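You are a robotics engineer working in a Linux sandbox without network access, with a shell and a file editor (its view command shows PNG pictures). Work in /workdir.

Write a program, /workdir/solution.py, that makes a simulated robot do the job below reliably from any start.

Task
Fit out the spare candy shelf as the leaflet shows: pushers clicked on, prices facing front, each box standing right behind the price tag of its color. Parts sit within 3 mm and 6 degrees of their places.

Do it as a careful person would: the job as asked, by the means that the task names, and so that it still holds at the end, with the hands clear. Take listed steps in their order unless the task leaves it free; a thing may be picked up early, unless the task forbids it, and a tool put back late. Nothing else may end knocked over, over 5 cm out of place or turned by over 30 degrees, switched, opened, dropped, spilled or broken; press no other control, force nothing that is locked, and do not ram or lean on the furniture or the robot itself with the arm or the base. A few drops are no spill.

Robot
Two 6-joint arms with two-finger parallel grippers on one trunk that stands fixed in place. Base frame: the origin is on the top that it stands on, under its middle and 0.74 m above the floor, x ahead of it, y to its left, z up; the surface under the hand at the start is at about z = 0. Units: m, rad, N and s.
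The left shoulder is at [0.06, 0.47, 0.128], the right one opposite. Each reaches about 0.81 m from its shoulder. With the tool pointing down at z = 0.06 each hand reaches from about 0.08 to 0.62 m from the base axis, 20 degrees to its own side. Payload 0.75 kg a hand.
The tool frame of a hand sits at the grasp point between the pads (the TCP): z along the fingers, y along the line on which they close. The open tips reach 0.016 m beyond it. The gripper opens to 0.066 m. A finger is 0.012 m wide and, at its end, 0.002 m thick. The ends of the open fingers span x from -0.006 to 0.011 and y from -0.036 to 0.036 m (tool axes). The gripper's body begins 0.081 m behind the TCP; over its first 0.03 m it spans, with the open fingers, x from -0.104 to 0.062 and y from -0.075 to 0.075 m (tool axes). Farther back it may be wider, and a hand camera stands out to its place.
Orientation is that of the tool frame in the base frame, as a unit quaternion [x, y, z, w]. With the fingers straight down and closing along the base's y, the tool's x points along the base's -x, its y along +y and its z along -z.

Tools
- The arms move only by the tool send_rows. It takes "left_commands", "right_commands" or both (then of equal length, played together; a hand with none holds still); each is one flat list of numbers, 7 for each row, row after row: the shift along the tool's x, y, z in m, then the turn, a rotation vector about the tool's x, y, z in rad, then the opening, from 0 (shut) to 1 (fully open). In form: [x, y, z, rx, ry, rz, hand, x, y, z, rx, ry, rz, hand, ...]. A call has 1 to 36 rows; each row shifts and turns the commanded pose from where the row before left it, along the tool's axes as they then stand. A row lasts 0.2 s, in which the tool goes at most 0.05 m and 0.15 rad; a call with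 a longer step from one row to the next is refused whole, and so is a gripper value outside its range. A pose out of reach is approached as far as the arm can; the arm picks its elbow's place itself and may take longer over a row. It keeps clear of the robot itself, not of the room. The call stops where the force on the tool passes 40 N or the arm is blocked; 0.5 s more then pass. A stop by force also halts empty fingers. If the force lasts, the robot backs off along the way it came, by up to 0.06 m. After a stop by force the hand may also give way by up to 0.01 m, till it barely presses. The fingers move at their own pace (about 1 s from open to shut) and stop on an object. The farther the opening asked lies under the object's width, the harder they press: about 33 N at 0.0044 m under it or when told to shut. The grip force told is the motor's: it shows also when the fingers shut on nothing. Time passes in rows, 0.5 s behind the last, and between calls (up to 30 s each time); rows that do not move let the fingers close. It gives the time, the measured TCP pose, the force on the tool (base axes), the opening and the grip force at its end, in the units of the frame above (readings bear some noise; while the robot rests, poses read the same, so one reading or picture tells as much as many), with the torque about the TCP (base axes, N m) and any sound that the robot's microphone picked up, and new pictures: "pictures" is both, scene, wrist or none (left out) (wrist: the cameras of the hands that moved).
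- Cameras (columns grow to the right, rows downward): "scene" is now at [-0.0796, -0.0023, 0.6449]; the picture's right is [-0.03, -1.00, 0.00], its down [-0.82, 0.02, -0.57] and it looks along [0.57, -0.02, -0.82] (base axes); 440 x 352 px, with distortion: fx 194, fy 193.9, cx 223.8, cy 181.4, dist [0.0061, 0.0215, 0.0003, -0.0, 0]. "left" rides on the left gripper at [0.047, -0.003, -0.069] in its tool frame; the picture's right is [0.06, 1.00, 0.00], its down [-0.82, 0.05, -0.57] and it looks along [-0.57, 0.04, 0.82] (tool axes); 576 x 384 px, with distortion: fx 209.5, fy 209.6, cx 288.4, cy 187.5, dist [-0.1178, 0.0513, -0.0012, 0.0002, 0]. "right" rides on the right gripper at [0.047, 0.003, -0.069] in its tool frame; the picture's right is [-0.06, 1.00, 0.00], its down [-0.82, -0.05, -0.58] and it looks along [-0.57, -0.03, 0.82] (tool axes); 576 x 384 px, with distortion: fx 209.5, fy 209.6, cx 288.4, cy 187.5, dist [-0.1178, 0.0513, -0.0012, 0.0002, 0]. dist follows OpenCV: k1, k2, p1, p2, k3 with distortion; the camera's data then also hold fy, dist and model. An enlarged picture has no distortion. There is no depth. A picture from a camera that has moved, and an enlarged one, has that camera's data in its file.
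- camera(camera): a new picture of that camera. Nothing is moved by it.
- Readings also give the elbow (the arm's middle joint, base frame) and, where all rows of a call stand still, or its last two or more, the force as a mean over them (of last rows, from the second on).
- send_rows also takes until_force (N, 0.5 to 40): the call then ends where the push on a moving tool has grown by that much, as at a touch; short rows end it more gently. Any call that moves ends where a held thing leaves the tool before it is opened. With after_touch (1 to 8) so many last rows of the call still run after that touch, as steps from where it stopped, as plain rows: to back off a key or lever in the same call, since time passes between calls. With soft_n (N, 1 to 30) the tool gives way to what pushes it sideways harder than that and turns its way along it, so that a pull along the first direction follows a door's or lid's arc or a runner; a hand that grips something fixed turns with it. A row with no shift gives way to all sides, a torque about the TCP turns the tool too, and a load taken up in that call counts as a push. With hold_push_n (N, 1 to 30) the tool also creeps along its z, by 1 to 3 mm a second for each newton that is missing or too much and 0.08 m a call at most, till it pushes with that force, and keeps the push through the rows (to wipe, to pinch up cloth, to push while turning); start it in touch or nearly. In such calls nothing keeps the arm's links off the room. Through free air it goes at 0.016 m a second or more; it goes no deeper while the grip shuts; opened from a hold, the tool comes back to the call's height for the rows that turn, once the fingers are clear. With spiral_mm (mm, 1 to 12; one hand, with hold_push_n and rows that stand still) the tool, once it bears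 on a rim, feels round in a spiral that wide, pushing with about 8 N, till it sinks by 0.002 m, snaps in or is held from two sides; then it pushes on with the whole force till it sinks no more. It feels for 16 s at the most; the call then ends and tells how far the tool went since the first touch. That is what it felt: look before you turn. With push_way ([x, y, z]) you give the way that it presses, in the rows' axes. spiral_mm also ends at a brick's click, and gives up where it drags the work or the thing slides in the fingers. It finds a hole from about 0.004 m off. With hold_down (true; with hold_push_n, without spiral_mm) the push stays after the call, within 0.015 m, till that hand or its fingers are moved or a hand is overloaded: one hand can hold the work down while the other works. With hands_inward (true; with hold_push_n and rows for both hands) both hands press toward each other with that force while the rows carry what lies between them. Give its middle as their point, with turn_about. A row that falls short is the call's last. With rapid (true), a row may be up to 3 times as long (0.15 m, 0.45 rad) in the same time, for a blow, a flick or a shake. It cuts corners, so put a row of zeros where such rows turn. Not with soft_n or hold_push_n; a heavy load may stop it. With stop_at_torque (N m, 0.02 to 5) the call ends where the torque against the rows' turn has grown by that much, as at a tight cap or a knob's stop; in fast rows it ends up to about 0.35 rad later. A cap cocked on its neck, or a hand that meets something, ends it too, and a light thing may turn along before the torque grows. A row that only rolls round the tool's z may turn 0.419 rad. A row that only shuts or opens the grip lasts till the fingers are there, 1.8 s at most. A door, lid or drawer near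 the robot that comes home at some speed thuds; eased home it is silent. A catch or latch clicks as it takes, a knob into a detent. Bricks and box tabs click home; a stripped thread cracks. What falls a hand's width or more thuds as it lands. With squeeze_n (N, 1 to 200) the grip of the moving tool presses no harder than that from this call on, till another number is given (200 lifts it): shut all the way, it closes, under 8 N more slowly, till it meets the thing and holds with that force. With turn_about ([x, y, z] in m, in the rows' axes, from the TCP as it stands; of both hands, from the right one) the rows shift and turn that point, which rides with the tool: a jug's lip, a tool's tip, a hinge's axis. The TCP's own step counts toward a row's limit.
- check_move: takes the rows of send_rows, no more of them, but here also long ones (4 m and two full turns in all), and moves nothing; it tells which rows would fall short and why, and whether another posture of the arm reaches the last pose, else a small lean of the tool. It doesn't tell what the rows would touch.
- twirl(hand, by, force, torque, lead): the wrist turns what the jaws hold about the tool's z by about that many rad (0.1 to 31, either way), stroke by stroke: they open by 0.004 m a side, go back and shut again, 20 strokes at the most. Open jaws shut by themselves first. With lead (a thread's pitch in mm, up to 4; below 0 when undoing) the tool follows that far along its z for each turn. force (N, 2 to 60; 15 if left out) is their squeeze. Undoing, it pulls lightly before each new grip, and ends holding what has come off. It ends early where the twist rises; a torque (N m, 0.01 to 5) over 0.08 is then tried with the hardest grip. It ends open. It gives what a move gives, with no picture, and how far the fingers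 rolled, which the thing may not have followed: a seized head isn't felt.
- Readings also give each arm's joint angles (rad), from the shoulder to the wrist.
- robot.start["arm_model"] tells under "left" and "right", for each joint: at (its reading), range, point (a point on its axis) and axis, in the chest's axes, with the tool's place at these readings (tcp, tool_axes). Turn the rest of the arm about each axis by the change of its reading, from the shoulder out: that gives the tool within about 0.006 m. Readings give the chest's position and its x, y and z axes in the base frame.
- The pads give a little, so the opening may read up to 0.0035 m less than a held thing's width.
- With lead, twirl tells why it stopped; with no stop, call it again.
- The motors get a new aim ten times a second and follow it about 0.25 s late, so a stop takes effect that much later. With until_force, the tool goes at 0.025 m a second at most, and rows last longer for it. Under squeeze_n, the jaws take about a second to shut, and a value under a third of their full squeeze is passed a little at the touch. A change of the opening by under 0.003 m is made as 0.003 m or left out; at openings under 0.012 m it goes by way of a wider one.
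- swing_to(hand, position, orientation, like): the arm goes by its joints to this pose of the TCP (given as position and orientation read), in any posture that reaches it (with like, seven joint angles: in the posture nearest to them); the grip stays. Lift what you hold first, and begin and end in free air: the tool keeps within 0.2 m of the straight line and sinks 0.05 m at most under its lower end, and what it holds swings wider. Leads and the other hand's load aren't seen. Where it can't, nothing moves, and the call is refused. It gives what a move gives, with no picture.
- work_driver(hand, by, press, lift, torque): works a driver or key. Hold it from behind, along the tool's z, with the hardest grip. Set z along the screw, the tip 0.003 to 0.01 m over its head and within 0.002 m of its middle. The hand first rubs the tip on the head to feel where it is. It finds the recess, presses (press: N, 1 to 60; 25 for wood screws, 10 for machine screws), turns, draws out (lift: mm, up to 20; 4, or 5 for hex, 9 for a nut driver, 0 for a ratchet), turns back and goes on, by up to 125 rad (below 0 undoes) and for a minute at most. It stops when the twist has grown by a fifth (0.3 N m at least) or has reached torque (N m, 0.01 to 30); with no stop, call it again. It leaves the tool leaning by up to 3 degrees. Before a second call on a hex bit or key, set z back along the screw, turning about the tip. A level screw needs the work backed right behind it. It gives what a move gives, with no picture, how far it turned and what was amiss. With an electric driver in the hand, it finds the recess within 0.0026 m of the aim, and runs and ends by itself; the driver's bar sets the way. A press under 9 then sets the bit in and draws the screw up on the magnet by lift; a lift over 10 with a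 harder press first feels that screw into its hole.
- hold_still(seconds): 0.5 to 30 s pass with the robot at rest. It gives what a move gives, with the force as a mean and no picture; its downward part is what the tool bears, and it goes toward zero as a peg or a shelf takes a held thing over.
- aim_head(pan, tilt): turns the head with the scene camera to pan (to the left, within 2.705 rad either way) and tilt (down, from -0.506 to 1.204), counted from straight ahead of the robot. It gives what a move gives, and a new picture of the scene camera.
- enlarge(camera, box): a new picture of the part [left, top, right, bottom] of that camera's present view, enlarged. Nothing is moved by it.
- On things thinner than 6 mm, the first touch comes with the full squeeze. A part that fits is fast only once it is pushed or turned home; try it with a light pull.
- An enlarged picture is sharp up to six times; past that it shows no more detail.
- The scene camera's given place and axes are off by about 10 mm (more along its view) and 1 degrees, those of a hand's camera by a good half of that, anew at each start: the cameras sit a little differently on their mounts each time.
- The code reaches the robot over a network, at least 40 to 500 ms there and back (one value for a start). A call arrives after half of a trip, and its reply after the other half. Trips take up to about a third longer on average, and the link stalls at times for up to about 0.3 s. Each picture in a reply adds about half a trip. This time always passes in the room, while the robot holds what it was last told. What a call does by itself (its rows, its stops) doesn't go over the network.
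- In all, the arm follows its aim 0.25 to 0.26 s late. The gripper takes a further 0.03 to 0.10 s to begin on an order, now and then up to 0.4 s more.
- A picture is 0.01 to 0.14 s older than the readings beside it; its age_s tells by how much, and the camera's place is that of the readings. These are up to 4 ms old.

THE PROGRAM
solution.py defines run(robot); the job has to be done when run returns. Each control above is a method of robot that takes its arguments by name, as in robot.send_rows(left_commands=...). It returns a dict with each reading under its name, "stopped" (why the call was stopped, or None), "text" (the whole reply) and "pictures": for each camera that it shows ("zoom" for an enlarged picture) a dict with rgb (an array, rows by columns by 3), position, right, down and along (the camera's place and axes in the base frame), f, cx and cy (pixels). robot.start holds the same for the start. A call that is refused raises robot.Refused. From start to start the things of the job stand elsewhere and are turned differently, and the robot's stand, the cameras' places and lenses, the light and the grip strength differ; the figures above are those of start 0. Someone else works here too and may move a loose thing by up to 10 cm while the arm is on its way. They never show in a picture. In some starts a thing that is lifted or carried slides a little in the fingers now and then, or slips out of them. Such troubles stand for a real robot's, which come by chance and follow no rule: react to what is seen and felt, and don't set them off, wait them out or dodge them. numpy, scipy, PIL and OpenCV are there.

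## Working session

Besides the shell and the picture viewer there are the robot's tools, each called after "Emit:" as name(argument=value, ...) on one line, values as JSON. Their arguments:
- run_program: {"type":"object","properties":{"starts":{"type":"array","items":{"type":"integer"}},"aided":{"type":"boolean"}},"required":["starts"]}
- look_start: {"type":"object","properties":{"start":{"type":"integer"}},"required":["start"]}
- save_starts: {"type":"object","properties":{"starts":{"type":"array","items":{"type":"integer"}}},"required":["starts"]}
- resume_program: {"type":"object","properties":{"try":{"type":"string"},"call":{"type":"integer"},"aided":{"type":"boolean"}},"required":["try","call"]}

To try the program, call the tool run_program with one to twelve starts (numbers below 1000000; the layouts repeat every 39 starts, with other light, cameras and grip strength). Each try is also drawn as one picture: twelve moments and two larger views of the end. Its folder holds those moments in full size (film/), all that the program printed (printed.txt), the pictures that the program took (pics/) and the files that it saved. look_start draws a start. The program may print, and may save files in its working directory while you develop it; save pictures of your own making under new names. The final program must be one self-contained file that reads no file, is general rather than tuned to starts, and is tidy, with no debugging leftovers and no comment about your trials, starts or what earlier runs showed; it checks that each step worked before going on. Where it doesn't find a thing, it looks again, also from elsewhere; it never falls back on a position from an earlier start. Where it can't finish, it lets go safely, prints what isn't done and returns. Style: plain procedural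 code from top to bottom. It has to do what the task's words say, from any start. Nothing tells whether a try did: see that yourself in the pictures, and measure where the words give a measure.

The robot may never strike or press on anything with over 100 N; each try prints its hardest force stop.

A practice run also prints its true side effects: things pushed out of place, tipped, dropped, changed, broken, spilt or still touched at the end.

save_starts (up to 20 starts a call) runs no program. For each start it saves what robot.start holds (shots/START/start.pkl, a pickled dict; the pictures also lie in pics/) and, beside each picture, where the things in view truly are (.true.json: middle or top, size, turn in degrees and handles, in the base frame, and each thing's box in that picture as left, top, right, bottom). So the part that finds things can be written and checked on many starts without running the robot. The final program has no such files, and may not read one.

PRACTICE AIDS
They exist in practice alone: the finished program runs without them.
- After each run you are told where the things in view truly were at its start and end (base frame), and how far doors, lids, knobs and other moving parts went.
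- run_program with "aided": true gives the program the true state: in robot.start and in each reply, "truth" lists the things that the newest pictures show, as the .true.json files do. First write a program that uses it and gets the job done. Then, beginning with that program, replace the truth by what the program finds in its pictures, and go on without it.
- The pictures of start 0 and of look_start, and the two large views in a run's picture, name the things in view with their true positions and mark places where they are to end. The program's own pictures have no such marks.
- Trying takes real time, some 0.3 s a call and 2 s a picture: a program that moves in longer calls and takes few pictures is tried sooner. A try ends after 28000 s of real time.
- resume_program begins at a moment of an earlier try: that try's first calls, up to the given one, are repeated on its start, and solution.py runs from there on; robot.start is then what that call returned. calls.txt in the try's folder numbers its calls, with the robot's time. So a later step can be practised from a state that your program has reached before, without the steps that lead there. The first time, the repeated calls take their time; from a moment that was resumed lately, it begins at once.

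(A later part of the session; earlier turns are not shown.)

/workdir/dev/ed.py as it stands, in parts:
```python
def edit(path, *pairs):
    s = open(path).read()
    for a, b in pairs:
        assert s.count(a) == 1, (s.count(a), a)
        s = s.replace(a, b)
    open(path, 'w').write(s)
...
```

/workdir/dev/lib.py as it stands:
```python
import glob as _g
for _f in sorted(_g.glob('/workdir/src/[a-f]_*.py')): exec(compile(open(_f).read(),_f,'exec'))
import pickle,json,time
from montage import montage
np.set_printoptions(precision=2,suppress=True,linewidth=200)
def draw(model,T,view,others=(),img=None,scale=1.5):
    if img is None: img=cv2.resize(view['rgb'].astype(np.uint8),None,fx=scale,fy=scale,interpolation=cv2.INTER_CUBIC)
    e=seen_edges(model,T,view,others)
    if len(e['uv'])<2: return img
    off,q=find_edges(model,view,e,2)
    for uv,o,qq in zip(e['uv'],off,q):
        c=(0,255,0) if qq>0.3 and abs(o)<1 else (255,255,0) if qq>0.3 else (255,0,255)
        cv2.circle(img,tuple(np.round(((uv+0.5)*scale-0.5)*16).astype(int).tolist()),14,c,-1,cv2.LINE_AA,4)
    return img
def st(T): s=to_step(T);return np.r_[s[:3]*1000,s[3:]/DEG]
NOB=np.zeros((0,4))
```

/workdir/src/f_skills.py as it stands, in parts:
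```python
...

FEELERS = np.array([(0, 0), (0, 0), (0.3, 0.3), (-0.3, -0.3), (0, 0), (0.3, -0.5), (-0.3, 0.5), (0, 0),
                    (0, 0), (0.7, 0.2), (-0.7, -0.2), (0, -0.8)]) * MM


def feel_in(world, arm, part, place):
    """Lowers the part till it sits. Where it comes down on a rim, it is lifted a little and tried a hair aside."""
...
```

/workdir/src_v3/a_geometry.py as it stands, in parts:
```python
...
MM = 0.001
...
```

```bash
cd /workdir && cat src/g_main.py src/z_debug.py build.py dev/ed.py dev/sum.py
```

```text
# ---------------------------------------------------------------- the job

HEAD_AIMS = ((0, 0.95), (0.15, 0.9), (-0.15, 0.9), (0, 0.8))
TRIES = 9


def new_part(name, kind, model):
    """'place' is where on the shelf the part has been set; 'shunned' holds extra costs of grasps that have failed."""
    shunned = {hand: np.zeros(len(KINDS[kind]['grasps']['poses'])) for hand in HANDS}
    return dict(name=name, kind=kind, model=model, pose=None, place=None, fallen=False, unread=False, backdrop=None, shunned=shunned)


def get_bearings(world):
    """Finds the shelf and reads the leaflet, turning the head if need be. Gives the lanes' colours."""
    for arm in world['arms'].values():
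        drive(world, arm, [arm['q'], PARKED])
    for pan, tilt in HEAD_AIMS:
        world.update(scene=camera_place(world['robot'].aim_head(pan=pan, tilt=tilt)['pictures']['scene']), shelf=None, leaflet=None)
        view = table_view(world)
        seen = find_shelf(world, view, spread(15, 2))
        if seen is not None:
            world['shelf'] = level(seen)
            view['T'] = world['scene'] = world['shelf'] @ inv(seen) @ world['scene']
            world['leaflet'] = find_leaflet(world, view)
            colours = read_leaflet(world)
            note(colours, st(inv(world['shelf']) @ world['leaflet']))  #dbg
            if colours:
                return colours
    raise RuntimeError('the shelf or its leaflet is not to be seen')


def list_steps(world, colours):
    """The leaflet's steps: the parts that will do for each, and its place on the shelf."""
    dividers = [new_part('divider', 'divider', DIVIDER) for _ in GUIDES]
    pushers = [new_part('pusher', 'pusher', PUSHER) for _ in LANES]
    tags = [new_part(f'{colour} price tag', 'tag', TAGS[colour]) for colour in colours]
    boxes = [new_part(f'{colour} box', 'box', BOXES[colour]) for colour in colours]
    world['parts'] = dividers + pushers + tags + boxes
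    return ([(dividers, (0, y * MM)) for y in GUIDES] + [(pushers, (STUD_X * MM, y * MM)) for y in LANES]
            + [([tag], (HOLDER_X * MM, y * MM)) for tag, y in zip(tags, LANES)]
            + [([box], (BOX_X * MM, y * MM)) for box, y in zip(boxes, LANES)])


def open_steps(steps):
    return [(candidates, place) for candidates, place in steps if all(part['place'] != place for part in candidates)]


def take_stock(world):
    """With the arms out of the way, checks the parts that have been set in and finds the others."""
    park(world)
    follow_shelf(world)
    view = look(world, 'scene', apply(world['shelf'], SHELF['corners']), 0.03)
    for part in world['parts']:
        if part['place'] and part['kind'] != 'pusher':
            check_place(world, part, [view])
    view = table_view(world)
    survey(world, view)
    dbg_survey(world, view)  #dbg
    for part in world['parts']:
        if part['pose'] is None:
            seek(world, part, view)


def fit_one(world, candidates, place):
    """Takes one of the candidates to the place: one that is in a hand or has fallen, else the handiest."""
    loose = [part for part in candidates if part['pose'] is not None and not part['place']]
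    if not loose:
        raise RuntimeError(f"the {candidates[0]['name']} is not to be seen")
    held = [part for part in loose if holder(world, part)]
    in_the_way = [part for part in loose if part['fallen'] or norm(part['pose'][:3, 3] - seat_pose(world, part, place)[:3, 3]) < 0.03]
    cost, chain, part = min([(*plan(world, part, place), part) for part in held or in_the_way or loose], key=lambda item: item[0])
    note('PLAN', part['name'], '%.1f' % cost, [(h, int(i)) for h, i in chain], CLOCK[0])  #dbg
    if not chain:
        if held:
            put_down(world, holder(world, part))
        else:
            doubt(world, part)
        raise RuntimeError(f"no way was found to take the {part['name']} to its place")
    for hand, index in chain[len(held):]:
        giver = holder(world, part)
        if giver and part['unread']:
            break
        if giver:
            q = meeting(world, part, giver, inv(giver['grip']), index)
            if q is None:
                raise RuntimeError(f"no place was found to pass the {part['name']} from hand to hand")
            travel(world, giver, q)
            see_grip(world, giver, held_views(world, giver))
        take(world, world['arms'][hand], part, index)
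    if part['unread']:
        show(world, holder(world, part))
    else:
        set_in(world, holder(world, part), part, place)


def draw_back(world):
    for arm in world['arms'].values():
        if tool_pose(arm)[2, 3] < 0.14:
            rise(world, arm, 0.15 - tool_pose(arm)[2, 3])


def work(world, steps):
    """Does the first step that is still open, over and over, till none is left or one has been tried too often."""
    tries = {place: 0 for _, place in steps}
    while max(tries.values()) < TRIES:
        try:
            draw_back(world)
            if not any(arm['part'] for arm in world['arms'].values()):
                take_stock(world)
            if not open_steps(steps):
                return
            fit_one(world, *open_steps(steps)[0])
        except world['troubles'] as trouble:
            print('Trying again:', trouble)
            note('TROUBLE', trouble, CLOCK, '' if isinstance(trouble, RuntimeError) else __import__('traceback').format_exc())  #dbg
        tries[(open_steps(steps) or steps[::-1])[0][1]] += 1


def clear_hands(world):
    """Puts down what the hands still hold and takes them out of the way."""
    for _ in range(3):
        try:
            draw_back(world)
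            for arm in world['arms'].values():
                if arm['part']:
                    put_down(world, arm)
            park(world)
            return
        except world['troubles'] as trouble:
            print('The hands are not clear yet:', trouble)


def run(robot):
    robot = Spy(robot)  #dbg
    world = dict(robot=robot, arms={hand: new_arm(hand, robot.start) for hand in HANDS}, shelf=None, leaflet=None, parts=[], doubted=[],
                 heard='', chance=np.random.default_rng(0), troubles=(RuntimeError, ValueError, robot.Refused))
    steps = []
    try:
        steps = list_steps(world, get_bearings(world))
        survey(world, table_view(world))
        for arm in world['arms'].values():
            if not any(calibrate(world, arm, first) for first in (0, 3, 7)):
                raise RuntimeError(f"the {arm['hand']} hand's camera doesn't find the shelf")
        work(world, steps)
    except world['troubles'] as trouble:
        print('Giving up:', trouble)
        note('TROUBLE', __import__('traceback').format_exc())  #dbg
    clear_hands(world)
    undone = [candidates[0]['name'] for candidates, _ in open_steps(steps)] if steps else ['everything']
    print('Not done: ' + ', '.join(undone) if undone else 'The shelf is fitted out.')


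import pickle
from PIL import Image
np.set_printoptions(precision=1, suppress=True, linewidth=200)
CLOCK = [0, 0]
def note(*a):
    with open('log.txt', 'a') as f: print(*a, file=f)
def st(T):
    s = to_step(T); return np.r_[s[:3] * 1000, s[3:] / DEG]
def extra(reply):
    return {k: v for k, v in reply.items() if not (k.startswith(('left_', 'right_', 'chest', 'head', 'left joints', 'right joints')) or k in ('stopped', 'text', 'clock', 'truth', 'pictures'))} or ''
class Spy:
    def __init__(self, robot): self.robot = robot; self.start = robot.start; self.Refused = robot.Refused
    def __getattr__(self, name):
        def call(**k):
            r = getattr(self.robot, name)(**k); CLOCK[0] = r.get('clock', CLOCK[0]); CLOCK[1] += 1
            if name == 'send_rows' and (r['stopped'] or extra(r)): note('  !! call', CLOCK[1], CLOCK[0], r['stopped'], extra(r))
            return r
        return call
def draw(model, T, view, others=(), img=None):
    if img is None: img = view['rgb'].astype(np.uint8)
    e = seen_edges(model, T, view, others)
    if len(e['uv']) < 2: return img
    off, q = find_edges(model, view, e, 2)
    for uv, o, qq in zip(e['uv'], off, q):
        c = (0, 255, 0) if qq > 0.3 and abs(o) < 1 else (255, 255, 0) if qq > 0.3 else (255, 0, 255)
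        cv2.circle(img, tuple(np.round(uv * 16).astype(int).tolist()), 12, c, -1, cv2.LINE_AA, 4)
    return img
def dbg(world, tag, part, T, views, text):
    name = '%04d_%s' % (CLOCK[1], tag)
    note('  ', name, part['name'], text, CLOCK[0])
    if not views: return
    ims = [draw(part['model'], T, v, obstacles(world, part)) for v in views]
    Image.fromarray(np.hstack([np.pad(i, ((0, 384 - len(i)), (0, 0), (0, 0))) if len(i) <= 384 else i for i in ims])).save(name + '.jpg', quality=90)
    pickle.dump(dict(T=T, kind=part['kind'], colour=part['model']['colour'], shelf=world['shelf'], others=obstacles(world, part), rest=obstacles(world)[len(SHELF['planes']):],
                     arms={h: {k: v for k, v in a.items() if k != 'part'} | dict(holds=a['part'] is part) for h, a in world['arms'].items()},
                     views=[dict(rgb=v['rgb'].astype(np.uint8), f=v['f'], centre=v['centre'], T=v['T'], balls=v['balls']) for v in views]), open(name + '.pkl', 'wb'))
def dbg_survey(world, view):
    img = draw(LEAFLET, world['leaflet'], view)
    for p in world['parts']:
        if p['pose'] is None: note('  MISSING', p['name'])
        else: img = draw(p['model'], part_pose(world, p), view, obstacles(world, p), img)
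    Image.fromarray(img).save('%04d_survey.jpg' % CLOCK[1], quality=90)
    pickle.dump(dict(shelf=world['shelf'], leaflet=world['leaflet'], parts=[(p['name'], p['pose'], p['place']) for p in world['parts']],
                     view=dict(rgb=view['rgb'].astype(np.uint8), f=view['f'], centre=view['centre'], T=view['T'], balls=view['balls'])), open('%04d_survey.pkl' % CLOCK[1], 'wb'))
import glob,sys
final='final' in sys.argv
src=''.join(open(f).read() for f in sorted(glob.glob('/workdir/src/[a-%s]_*.py'%('y' if final else 'z'))))
if final: src=''.join(l for l in src.splitlines(True) if not l.rstrip().endswith('#dbg'))
for f in sys.argv[1:]:
    if f.endswith('.py'): src+='\n\n'+open(f).read()
open('/workdir/solution.py','w').write(src);compile(src,'solution.py','exec');print(len(src.splitlines()),'lines')
def edit(path, *pairs):
    s = open(path).read()
    for a, b in pairs:
        assert s.count(a) == 1, (s.count(a), a)
        s = s.replace(a, b)
    open(path, 'w').write(s)
def swap(path, name, text):
    """replace a top-level function"""
    import re
    s = open(path).read()
    m = re.search(r'^def %s\(.*?(?=\n\n\n|\n*\Z)' % name, s, re.S | re.M)
    assert m, name
    open(path, 'w').write(s[:m.start()] + text.strip('\n') + s[m.end():])
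import sys,re,glob,numpy as np
for d in sorted(glob.glob('runs/%s_*'%sys.argv[1])):
    o=[]
    for n,l in enumerate(open(d+'/log.txt')):
        v=[float(x) for x in re.findall(r'-?\d+\.?\d*',l)]
        if l.startswith('PLAN'):
            w=l.split();o.append('| '+''.join(x[0] for x in w[1:4] if x.isalpha())+':'+''.join(a[0]+b for a,b in re.findall(r"'(\w+)', (\d+)",l)))
        if 'NOT IN' in l:o.append('x%.0f'%v[2])
        if 'TROUBLE' in l:o.append('<<%d %s>>'%(n+1,l[8:70].strip()))
        if 'MISSING' in l or 'ASTRAY' in l or 'SEEK' in l:o.append(l.strip()[:40])
        if 'thud' in l and '!!' in l:o.append('THUD')
        if '_grip' in l and (np.linalg.norm(v[2:5])>4 or np.linalg.norm(v[5:8])>4 or v[1]<0.3):o.append('(g%d %.2f %.0fmm %.0fd)'%(v[0],v[1],np.linalg.norm(v[2:5]),np.linalg.norm(v[5:8])))
        if l.startswith('    shelf') and np.hypot(v[1],v[2])>3:o.append('S%.0f'%np.hypot(v[1],v[2]))
    p=[]
    for x in o:
        if not(x[0] in 'MA' and x in p):p.append(x)
    print(d[14:],' '.join(p)[:int(sys.argv[2]) if len(sys.argv)>2 else 900])
```

```bash
cd /workdir && python3 - <<'E'
exec(open('dev/ed.py').read())
edit('src/f_skills.py',("""

FEELERS = np.array([(0, 0), (0, 0), (0.3, 0.3), (-0.3, -0.3), (0, 0), (0.3, -0.5), (-0.3, 0.5), (0, 0),
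                    (0, 0), (0.7, 0.2), (-0.7, -0.2), (0, -0.8)]) * MM
""",""))
E
python3 build.py; sed -n 440,452p src/f_skills.py; cat dev/t23.py dev/t24.py dev/t25.py; ls runs | tail -20
```

```text
1876 lines


# How far aside a part is tried, one time after the other: along x, along y, and at its ends by turning it.
FEELERS = np.array([(0, 0, 0), (0, 0, 0), (0.3, 0.3, 0), (0, 0, -0.5), (-0.3, -0.3, -0.5), (0.3, -0.5, -0.5),
                    (0, 0, 0.5), (-0.3, 0.5, 0.5), (0, -0.8, 0.5), (0.7, 0.2, 0), (-0.7, -0.2, 0), (0, 0.8, 0)]) * MM


def feel_in(world, arm, part, place):
    """Lowers the part till it sits. Where it comes down on a rim, it is lifted a little and tried a hair aside."""
    kind, askew = KINDS[part['kind']], False
    for count, feeler in enumerate(FEELERS):
        aside = shift(*feeler[:2]) @ turn(2, 2 * feeler[2] / part['model']['size'])
        if askew or count % 3 == 0:
import sys;sys.path.insert(0,'dev')
from lib import *
exec(open('src/g_main.py').read())
import lib
def note(*a): pass
lib.note=note
def load(f):
    d=pickle.load(open(f,'rb'));v=d['view'];v['rgb']=v['rgb'].astype(np.float32);v['blurs']={}
    parts=[]
    for n,p,pl in d['parts']:
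        kind=n.split()[-1];model={'divider':DIVIDER,'pusher':PUSHER}.get(kind) or (TAGS if kind=='tag' else BOXES)[n.split()[0]]
        q=new_part(n,kind,model);q.update(pose=p,place=pl);parts.append(q)
    return dict(shelf=d['shelf'],leaflet=d['leaflet'],parts=parts,arms={}),v
if __name__=='__main__':
    ims=[]
    for f in ['45/0291','48/0437','73/0370','60/0287']:
        w,v=load(f'runs/015_start{f}_survey.pkl')
        s=stain(v,'white')
        free = within_reach(v) & ~outline_mask(LEAFLET, w['leaflet'], v, 2) & ~outline_mask(SHELF, w['shelf'], v, 2)
        im=np.hstack([v['rgb'].astype(np.uint8),np.dstack([s*255,s*255*free,s*255*free]).astype(np.uint8)])
        ims.append(cv2.resize(im,None,fx=0.7,fy=0.7,interpolation=cv2.INTER_AREA))
    cv2.imwrite('m1.png',np.vstack(ims)[...,::-1])
from t23 import *
import glob
ims=[]
for d in sorted(glob.glob('runs/01[3-9]_*')+glob.glob('runs/02*'))[int(sys.argv[1])::2]:
    fs=sorted(glob.glob(d+'/*_survey.pkl'))
    if not fs: continue
    w,v=load(fs[0]);old=[p['pose'] for p in w['parts']]
    for p in w['parts']:p['pose']=None
    t0=time.time();survey(w,v);o=[];img=None
    for p in w['parts']:
        if p['pose'] is None:o.append('NONE');continue
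        o.append('%.2f'%likeness(p['model'],p['pose'],[v],obstacles(w,p)))
        img=draw(p['model'],p['pose'],v,obstacles(w,p),img,1)
    print(d[5:],*o,'%.0fs'%(time.time()-t0),flush=True)
    c=pixels(v,w['shelf'][None,:3,3])[0].astype(int)
    ims.append(np.pad(img,((200,200),(200,200),(0,0)))[c[1]+50:c[1]+350,c[0]-240:c[0]+660])
montage(ims,f'm{1+int(sys.argv[1])}.png',2,0.9)
from t23 import *
import glob
def loadv(f):
    d=pickle.load(open(f,'rb'))
    for v in d['views']: v['rgb']=v['rgb'].astype(np.float32);v['blurs']={}
    d['model']={'divider':DIVIDER,'pusher':PUSHER}.get(d['kind']) or (TAGS if d['kind']=='tag' else BOXES)[d['colour']]
    return d
if __name__=='__main__':
    rows=[]
    for run in ('015_start31','015_start50'):
        best={}
        for f in sorted(glob.glob(f'runs/{run}/*_grip.pkl')):
            d=loadv(f)
            if d['kind'] not in('tag','box'):continue
            m=d['model'];lo,hi=m['corners'].min(0),m['corners'].max(0)
            for v in d['views']:
              for T in (d['T'],d['T']@turn(2,np.pi))[:1+(d['kind']=='box')]:
                g=np.array([(lo[0],y,z) for z in np.linspace(hi[2],0,200) for y in np.linspace(hi[1],lo[1],200)])
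                P=apply(T,g);eye=v['T'][:3,3];c=unit(P.mean(0)-eye)@T[:3,0]
                s=c*(~behind_balls(v['balls'],eye,P[::97])).mean()**2
                k=d['kind'],d['colour']
                if s>best.get(k,(0,))[0]:best[k]=s,sample(v['rgb'],pixels(v,P).reshape(200,200,2))
        rows.append(np.hstack([best[k][1] for k in sorted(best)]))
    w,v=load(sorted(glob.glob('runs/015_start31/*_survey.pkl'))[-1]);r=[]
    for p in sorted(w['parts'][5:],key=lambda p:(p['kind'],p['model']['colour'])):
        m=p['model'];lo,hi=m['corners'].min(0),m['corners'].max(0)
        g=np.array([(lo[0],y,z) for z in np.linspace(hi[2],0,200) for y in np.linspace(hi[1],lo[1],200)])
        r.append(sample(v['rgb'],pixels(v,apply(p['pose'],g)).reshape(200,200,2)))
    cv2.imwrite('m1.png',np.vstack(rows+[np.hstack(r)])[...,::-1])
015_start51
015_start60
015_start67
015_start71
015_start73
016_start21
016_start50
016_start7
017_start10
017_start15
017_start16
017_start18
017_start19
017_start2
017_start20
017_start22
017_start23
017_start26
017_start27
017_start3
```

```bash
cd /workdir && sed -i "s/parts=parts,arms={})/parts=parts,arms={},doubted=[])/" dev/t23.py && (timeout 550 python3 dev/t24.py 0 > /tmp/a.txt 2>&1 & timeout 550 python3 dev/t24.py 1 > /tmp/b.txt 2>&1; wait); cat /tmp/a.txt /tmp/b.txt; df -h /workdir | tail -1
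```

```text
013_start0 0.70 0.62 0.75 0.70 0.59 0.65 0.76 0.80 0.74 0.66 0.83 13s
013_start5 0.77 0.72 0.76 0.69 0.65 0.63 0.73 0.80 0.69 0.62 0.76 12s
014_start13 0.73 0.68 0.75 0.71 0.65 0.77 0.68 0.79 0.70 0.60 0.78 13s
014_start31 0.67 0.67 0.79 0.75 0.64 0.68 0.78 0.79 0.74 0.68 0.81 14s
014_start7 0.73 0.71 0.79 0.76 0.72 0.68 0.80 0.73 0.76 0.62 0.75 14s
015_start44 0.72 0.68 0.90 0.89 0.85 0.71 0.78 0.80 0.72 0.68 0.80 13s
015_start48 0.62 0.58 0.76 0.70 0.70 0.62 0.77 0.78 0.73 0.71 0.80 14s
015_start51 0.78 0.65 0.82 0.71 0.66 0.72 0.80 0.79 0.74 0.68 0.80 14s
015_start73 0.65 0.64 0.77 0.75 0.60 0.61 0.78 0.74 0.74 0.64 0.77 14s
016_start50 0.64 0.60 0.70 0.68 0.64 0.67 0.78 0.78 0.78 0.63 0.78 14s
017_start10 0.73 0.67 0.78 0.73 0.68 0.66 0.77 0.78 0.70 0.65 0.78 13s
017_start16 0.79 0.68 0.73 0.70 0.60 0.73 0.77 0.77 0.79 0.72 0.81 13s
017_start19 0.61 0.61 0.66 0.65 0.64 0.64 0.70 0.74 0.74 0.58 0.73 13s
017_start20 0.71 0.68 0.67 0.58 0.57 0.63 0.68 0.78 0.67 0.58 0.77 13s
017_start23 0.74 0.66 0.82 0.79 0.69 0.69 0.76 0.70 0.91 0.67 0.73 13s
017_start27 0.70 0.65 0.74 0.72 0.68 0.59 0.78 0.79 0.82 0.65 0.82 14s
013_start13 0.70 0.68 0.75 0.70 0.66 0.76 0.66 0.80 0.70 0.60 0.78 13s
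014_start0 0.70 0.63 0.75 0.70 0.60 0.65 0.77 0.80 0.73 0.65 0.83 13s
014_start21 0.75 0.72 0.65 0.64 0.63 0.64 0.74 0.76 0.64 NONE 0.75 16s
014_start5 0.77 0.72 0.76 0.68 0.65 0.63 0.73 0.80 0.69 0.62 0.76 14s
015_start31 0.67 0.66 0.80 0.75 0.64 0.68 0.79 0.79 0.74 0.68 0.81 14s
015_start45 0.64 0.59 0.78 0.67 0.65 0.67 0.78 0.76 0.70 0.67 0.75 14s
015_start50 0.64 0.60 0.70 0.69 0.64 0.67 0.78 0.78 0.78 0.64 0.78 14s
015_start60 0.72 0.68 0.65 0.61 0.58 0.61 0.76 0.70 0.73 0.55 0.72 14s
015_start71 0.75 0.69 0.77 0.69 0.64 0.62 0.67 0.77 0.64 0.61 0.72 14s
016_start21 0.75 0.72 0.65 0.64 0.62 0.65 0.74 0.76 0.64 NONE 0.73 16s
016_start7 0.73 0.68 0.78 0.74 0.72 0.70 0.79 0.73 0.77 0.63 0.75 14s
017_start15 0.64 0.63 0.64 0.64 0.55 0.70 0.71 0.76 0.72 0.58 0.63 13s
017_start18 0.62 0.53 0.87 0.76 0.61 0.62 0.77 0.69 0.73 0.68 0.72 15s
017_start2 0.60 NONE 0.73 0.72 0.62 0.59 0.74 0.68 0.73 0.66 0.74 15s
017_start22 0.81 0.79 0.75 0.64 0.60 0.63 0.72 0.73 0.67 0.53 0.68 15s
017_start26 0.74 0.65 0.80 0.70 0.65 0.70 0.77 0.80 0.72 0.72 0.79 14s
017_start3 0.67 0.62 0.81 0.72 0.65 0.64 0.77 0.66 0.67 0.64 0.70 14s
/dev/vda        252G  8.5G   73G  11% /
```

View /workdir/m2.png

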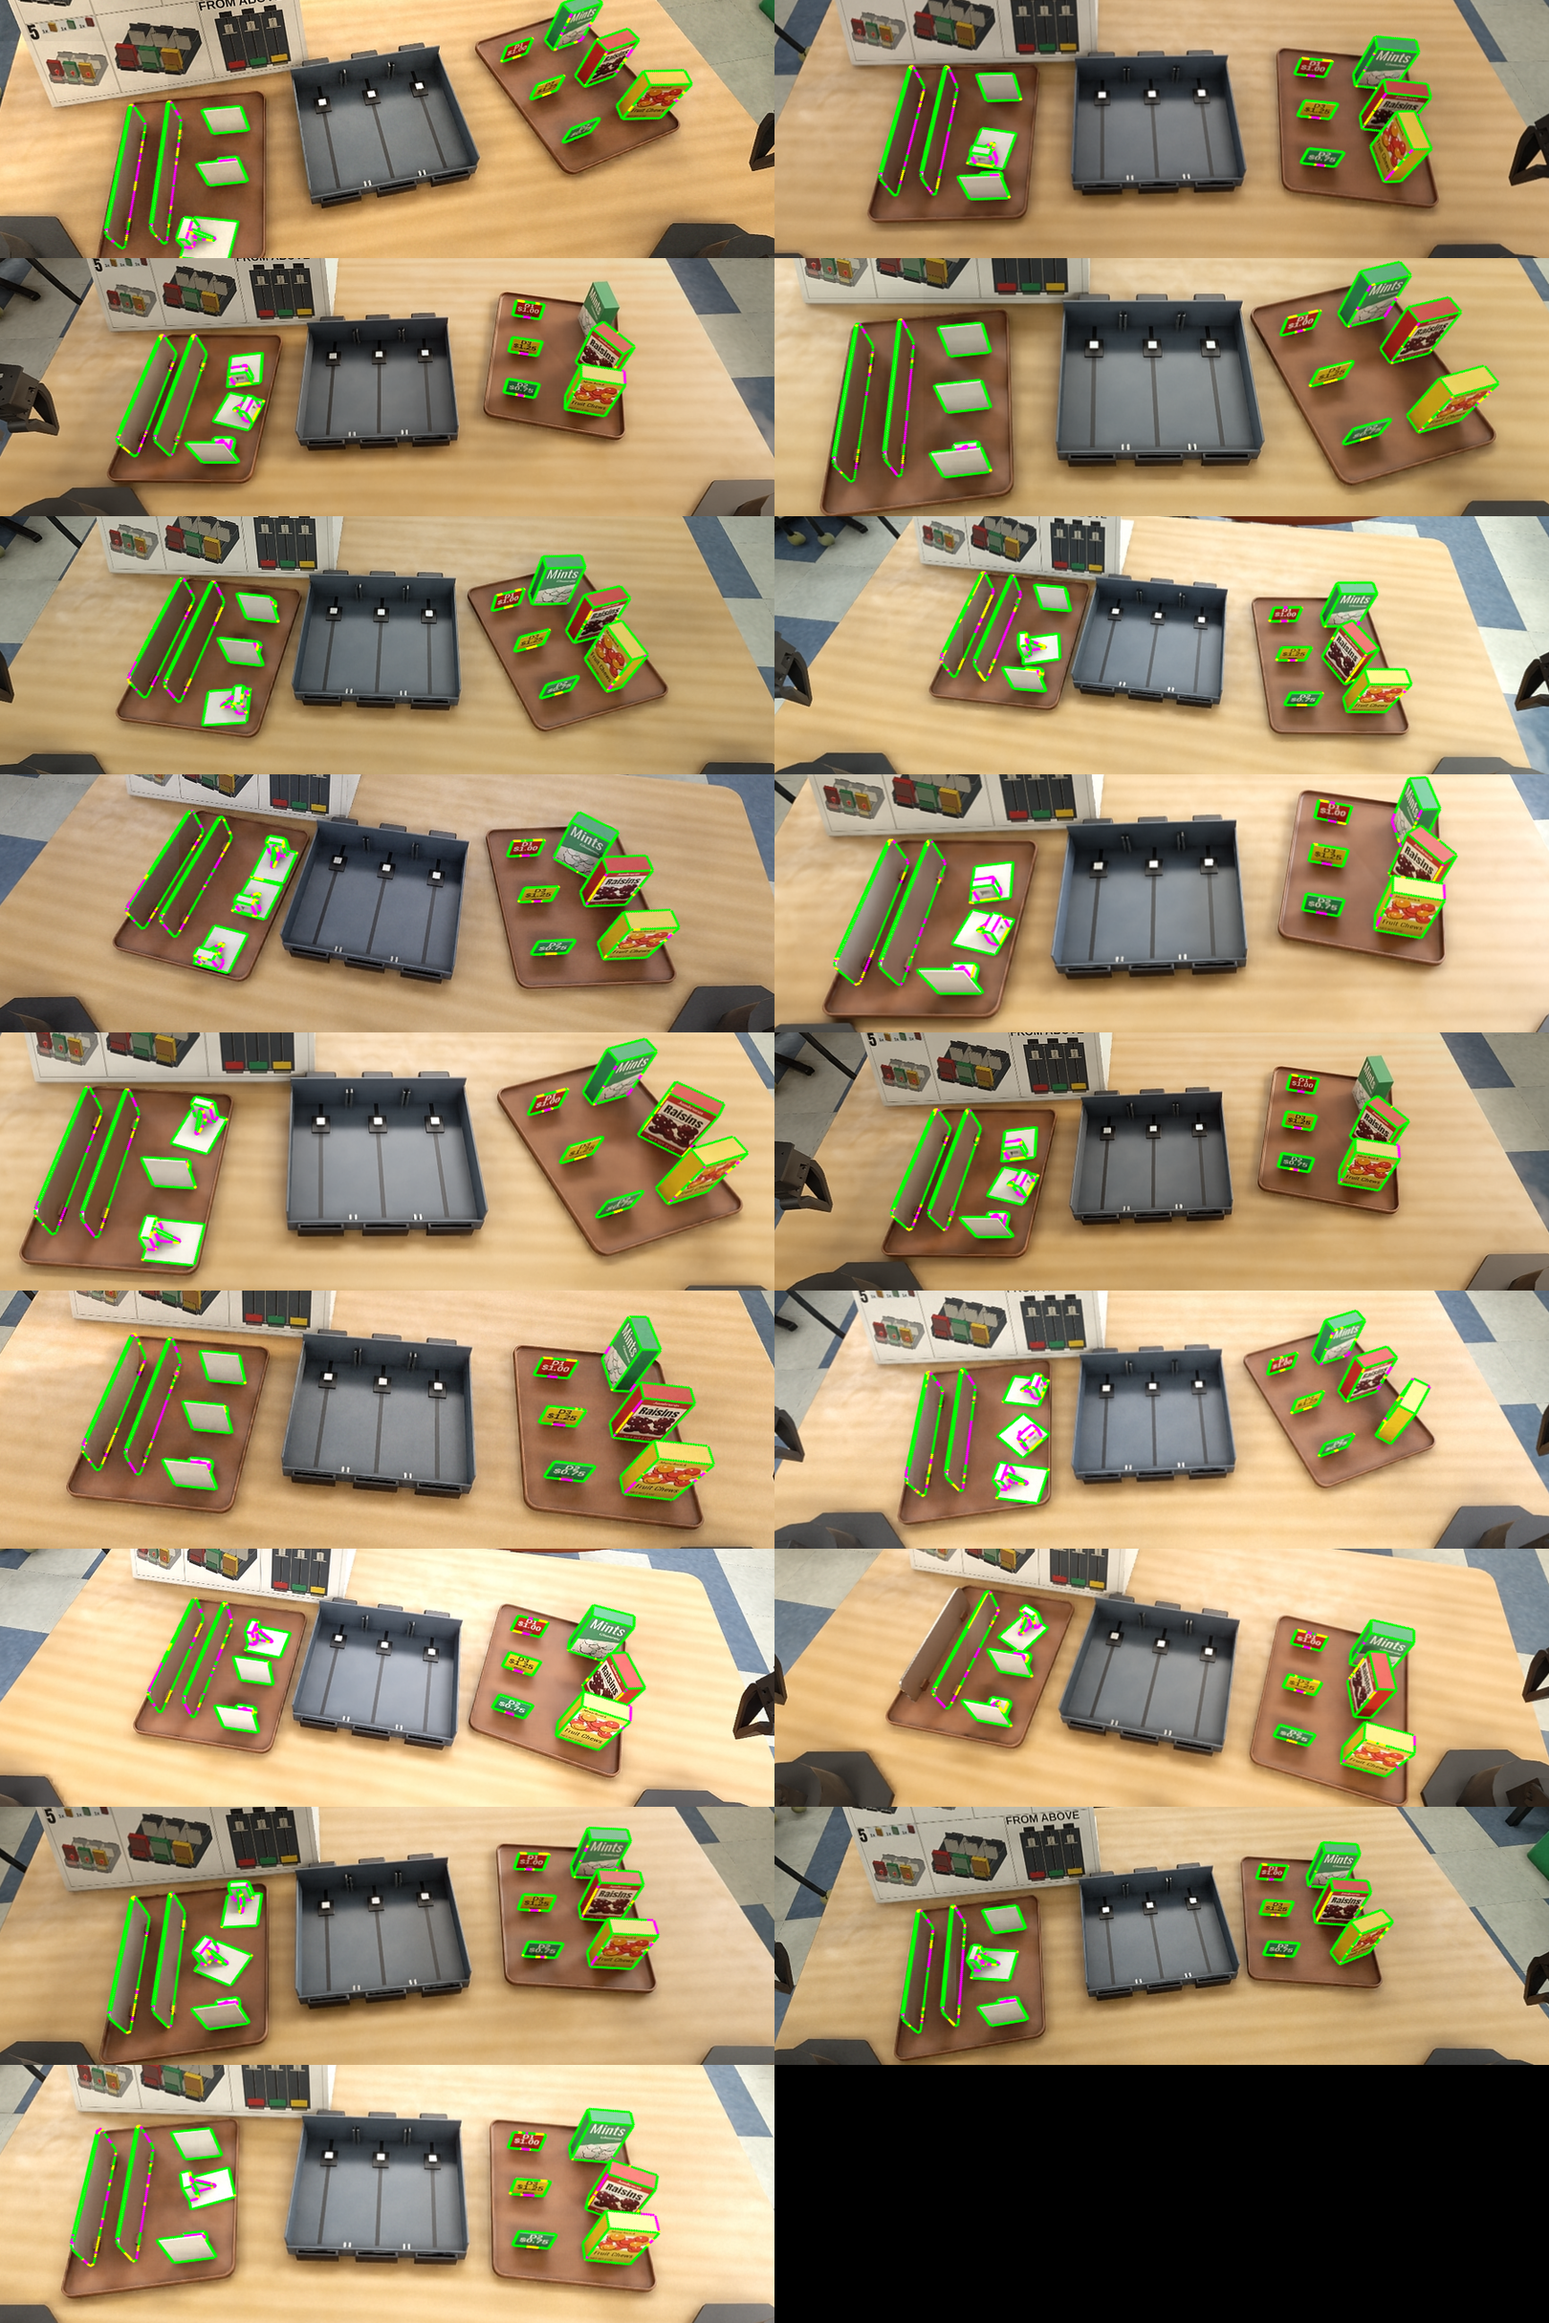

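```bash
cd /workdir && rm -rf src_v4 && cp -r src src_v4 && python3 build.py && python3 -m pyflakes solution.py 2>/dev/null | head
```

```text
1876 lines
```

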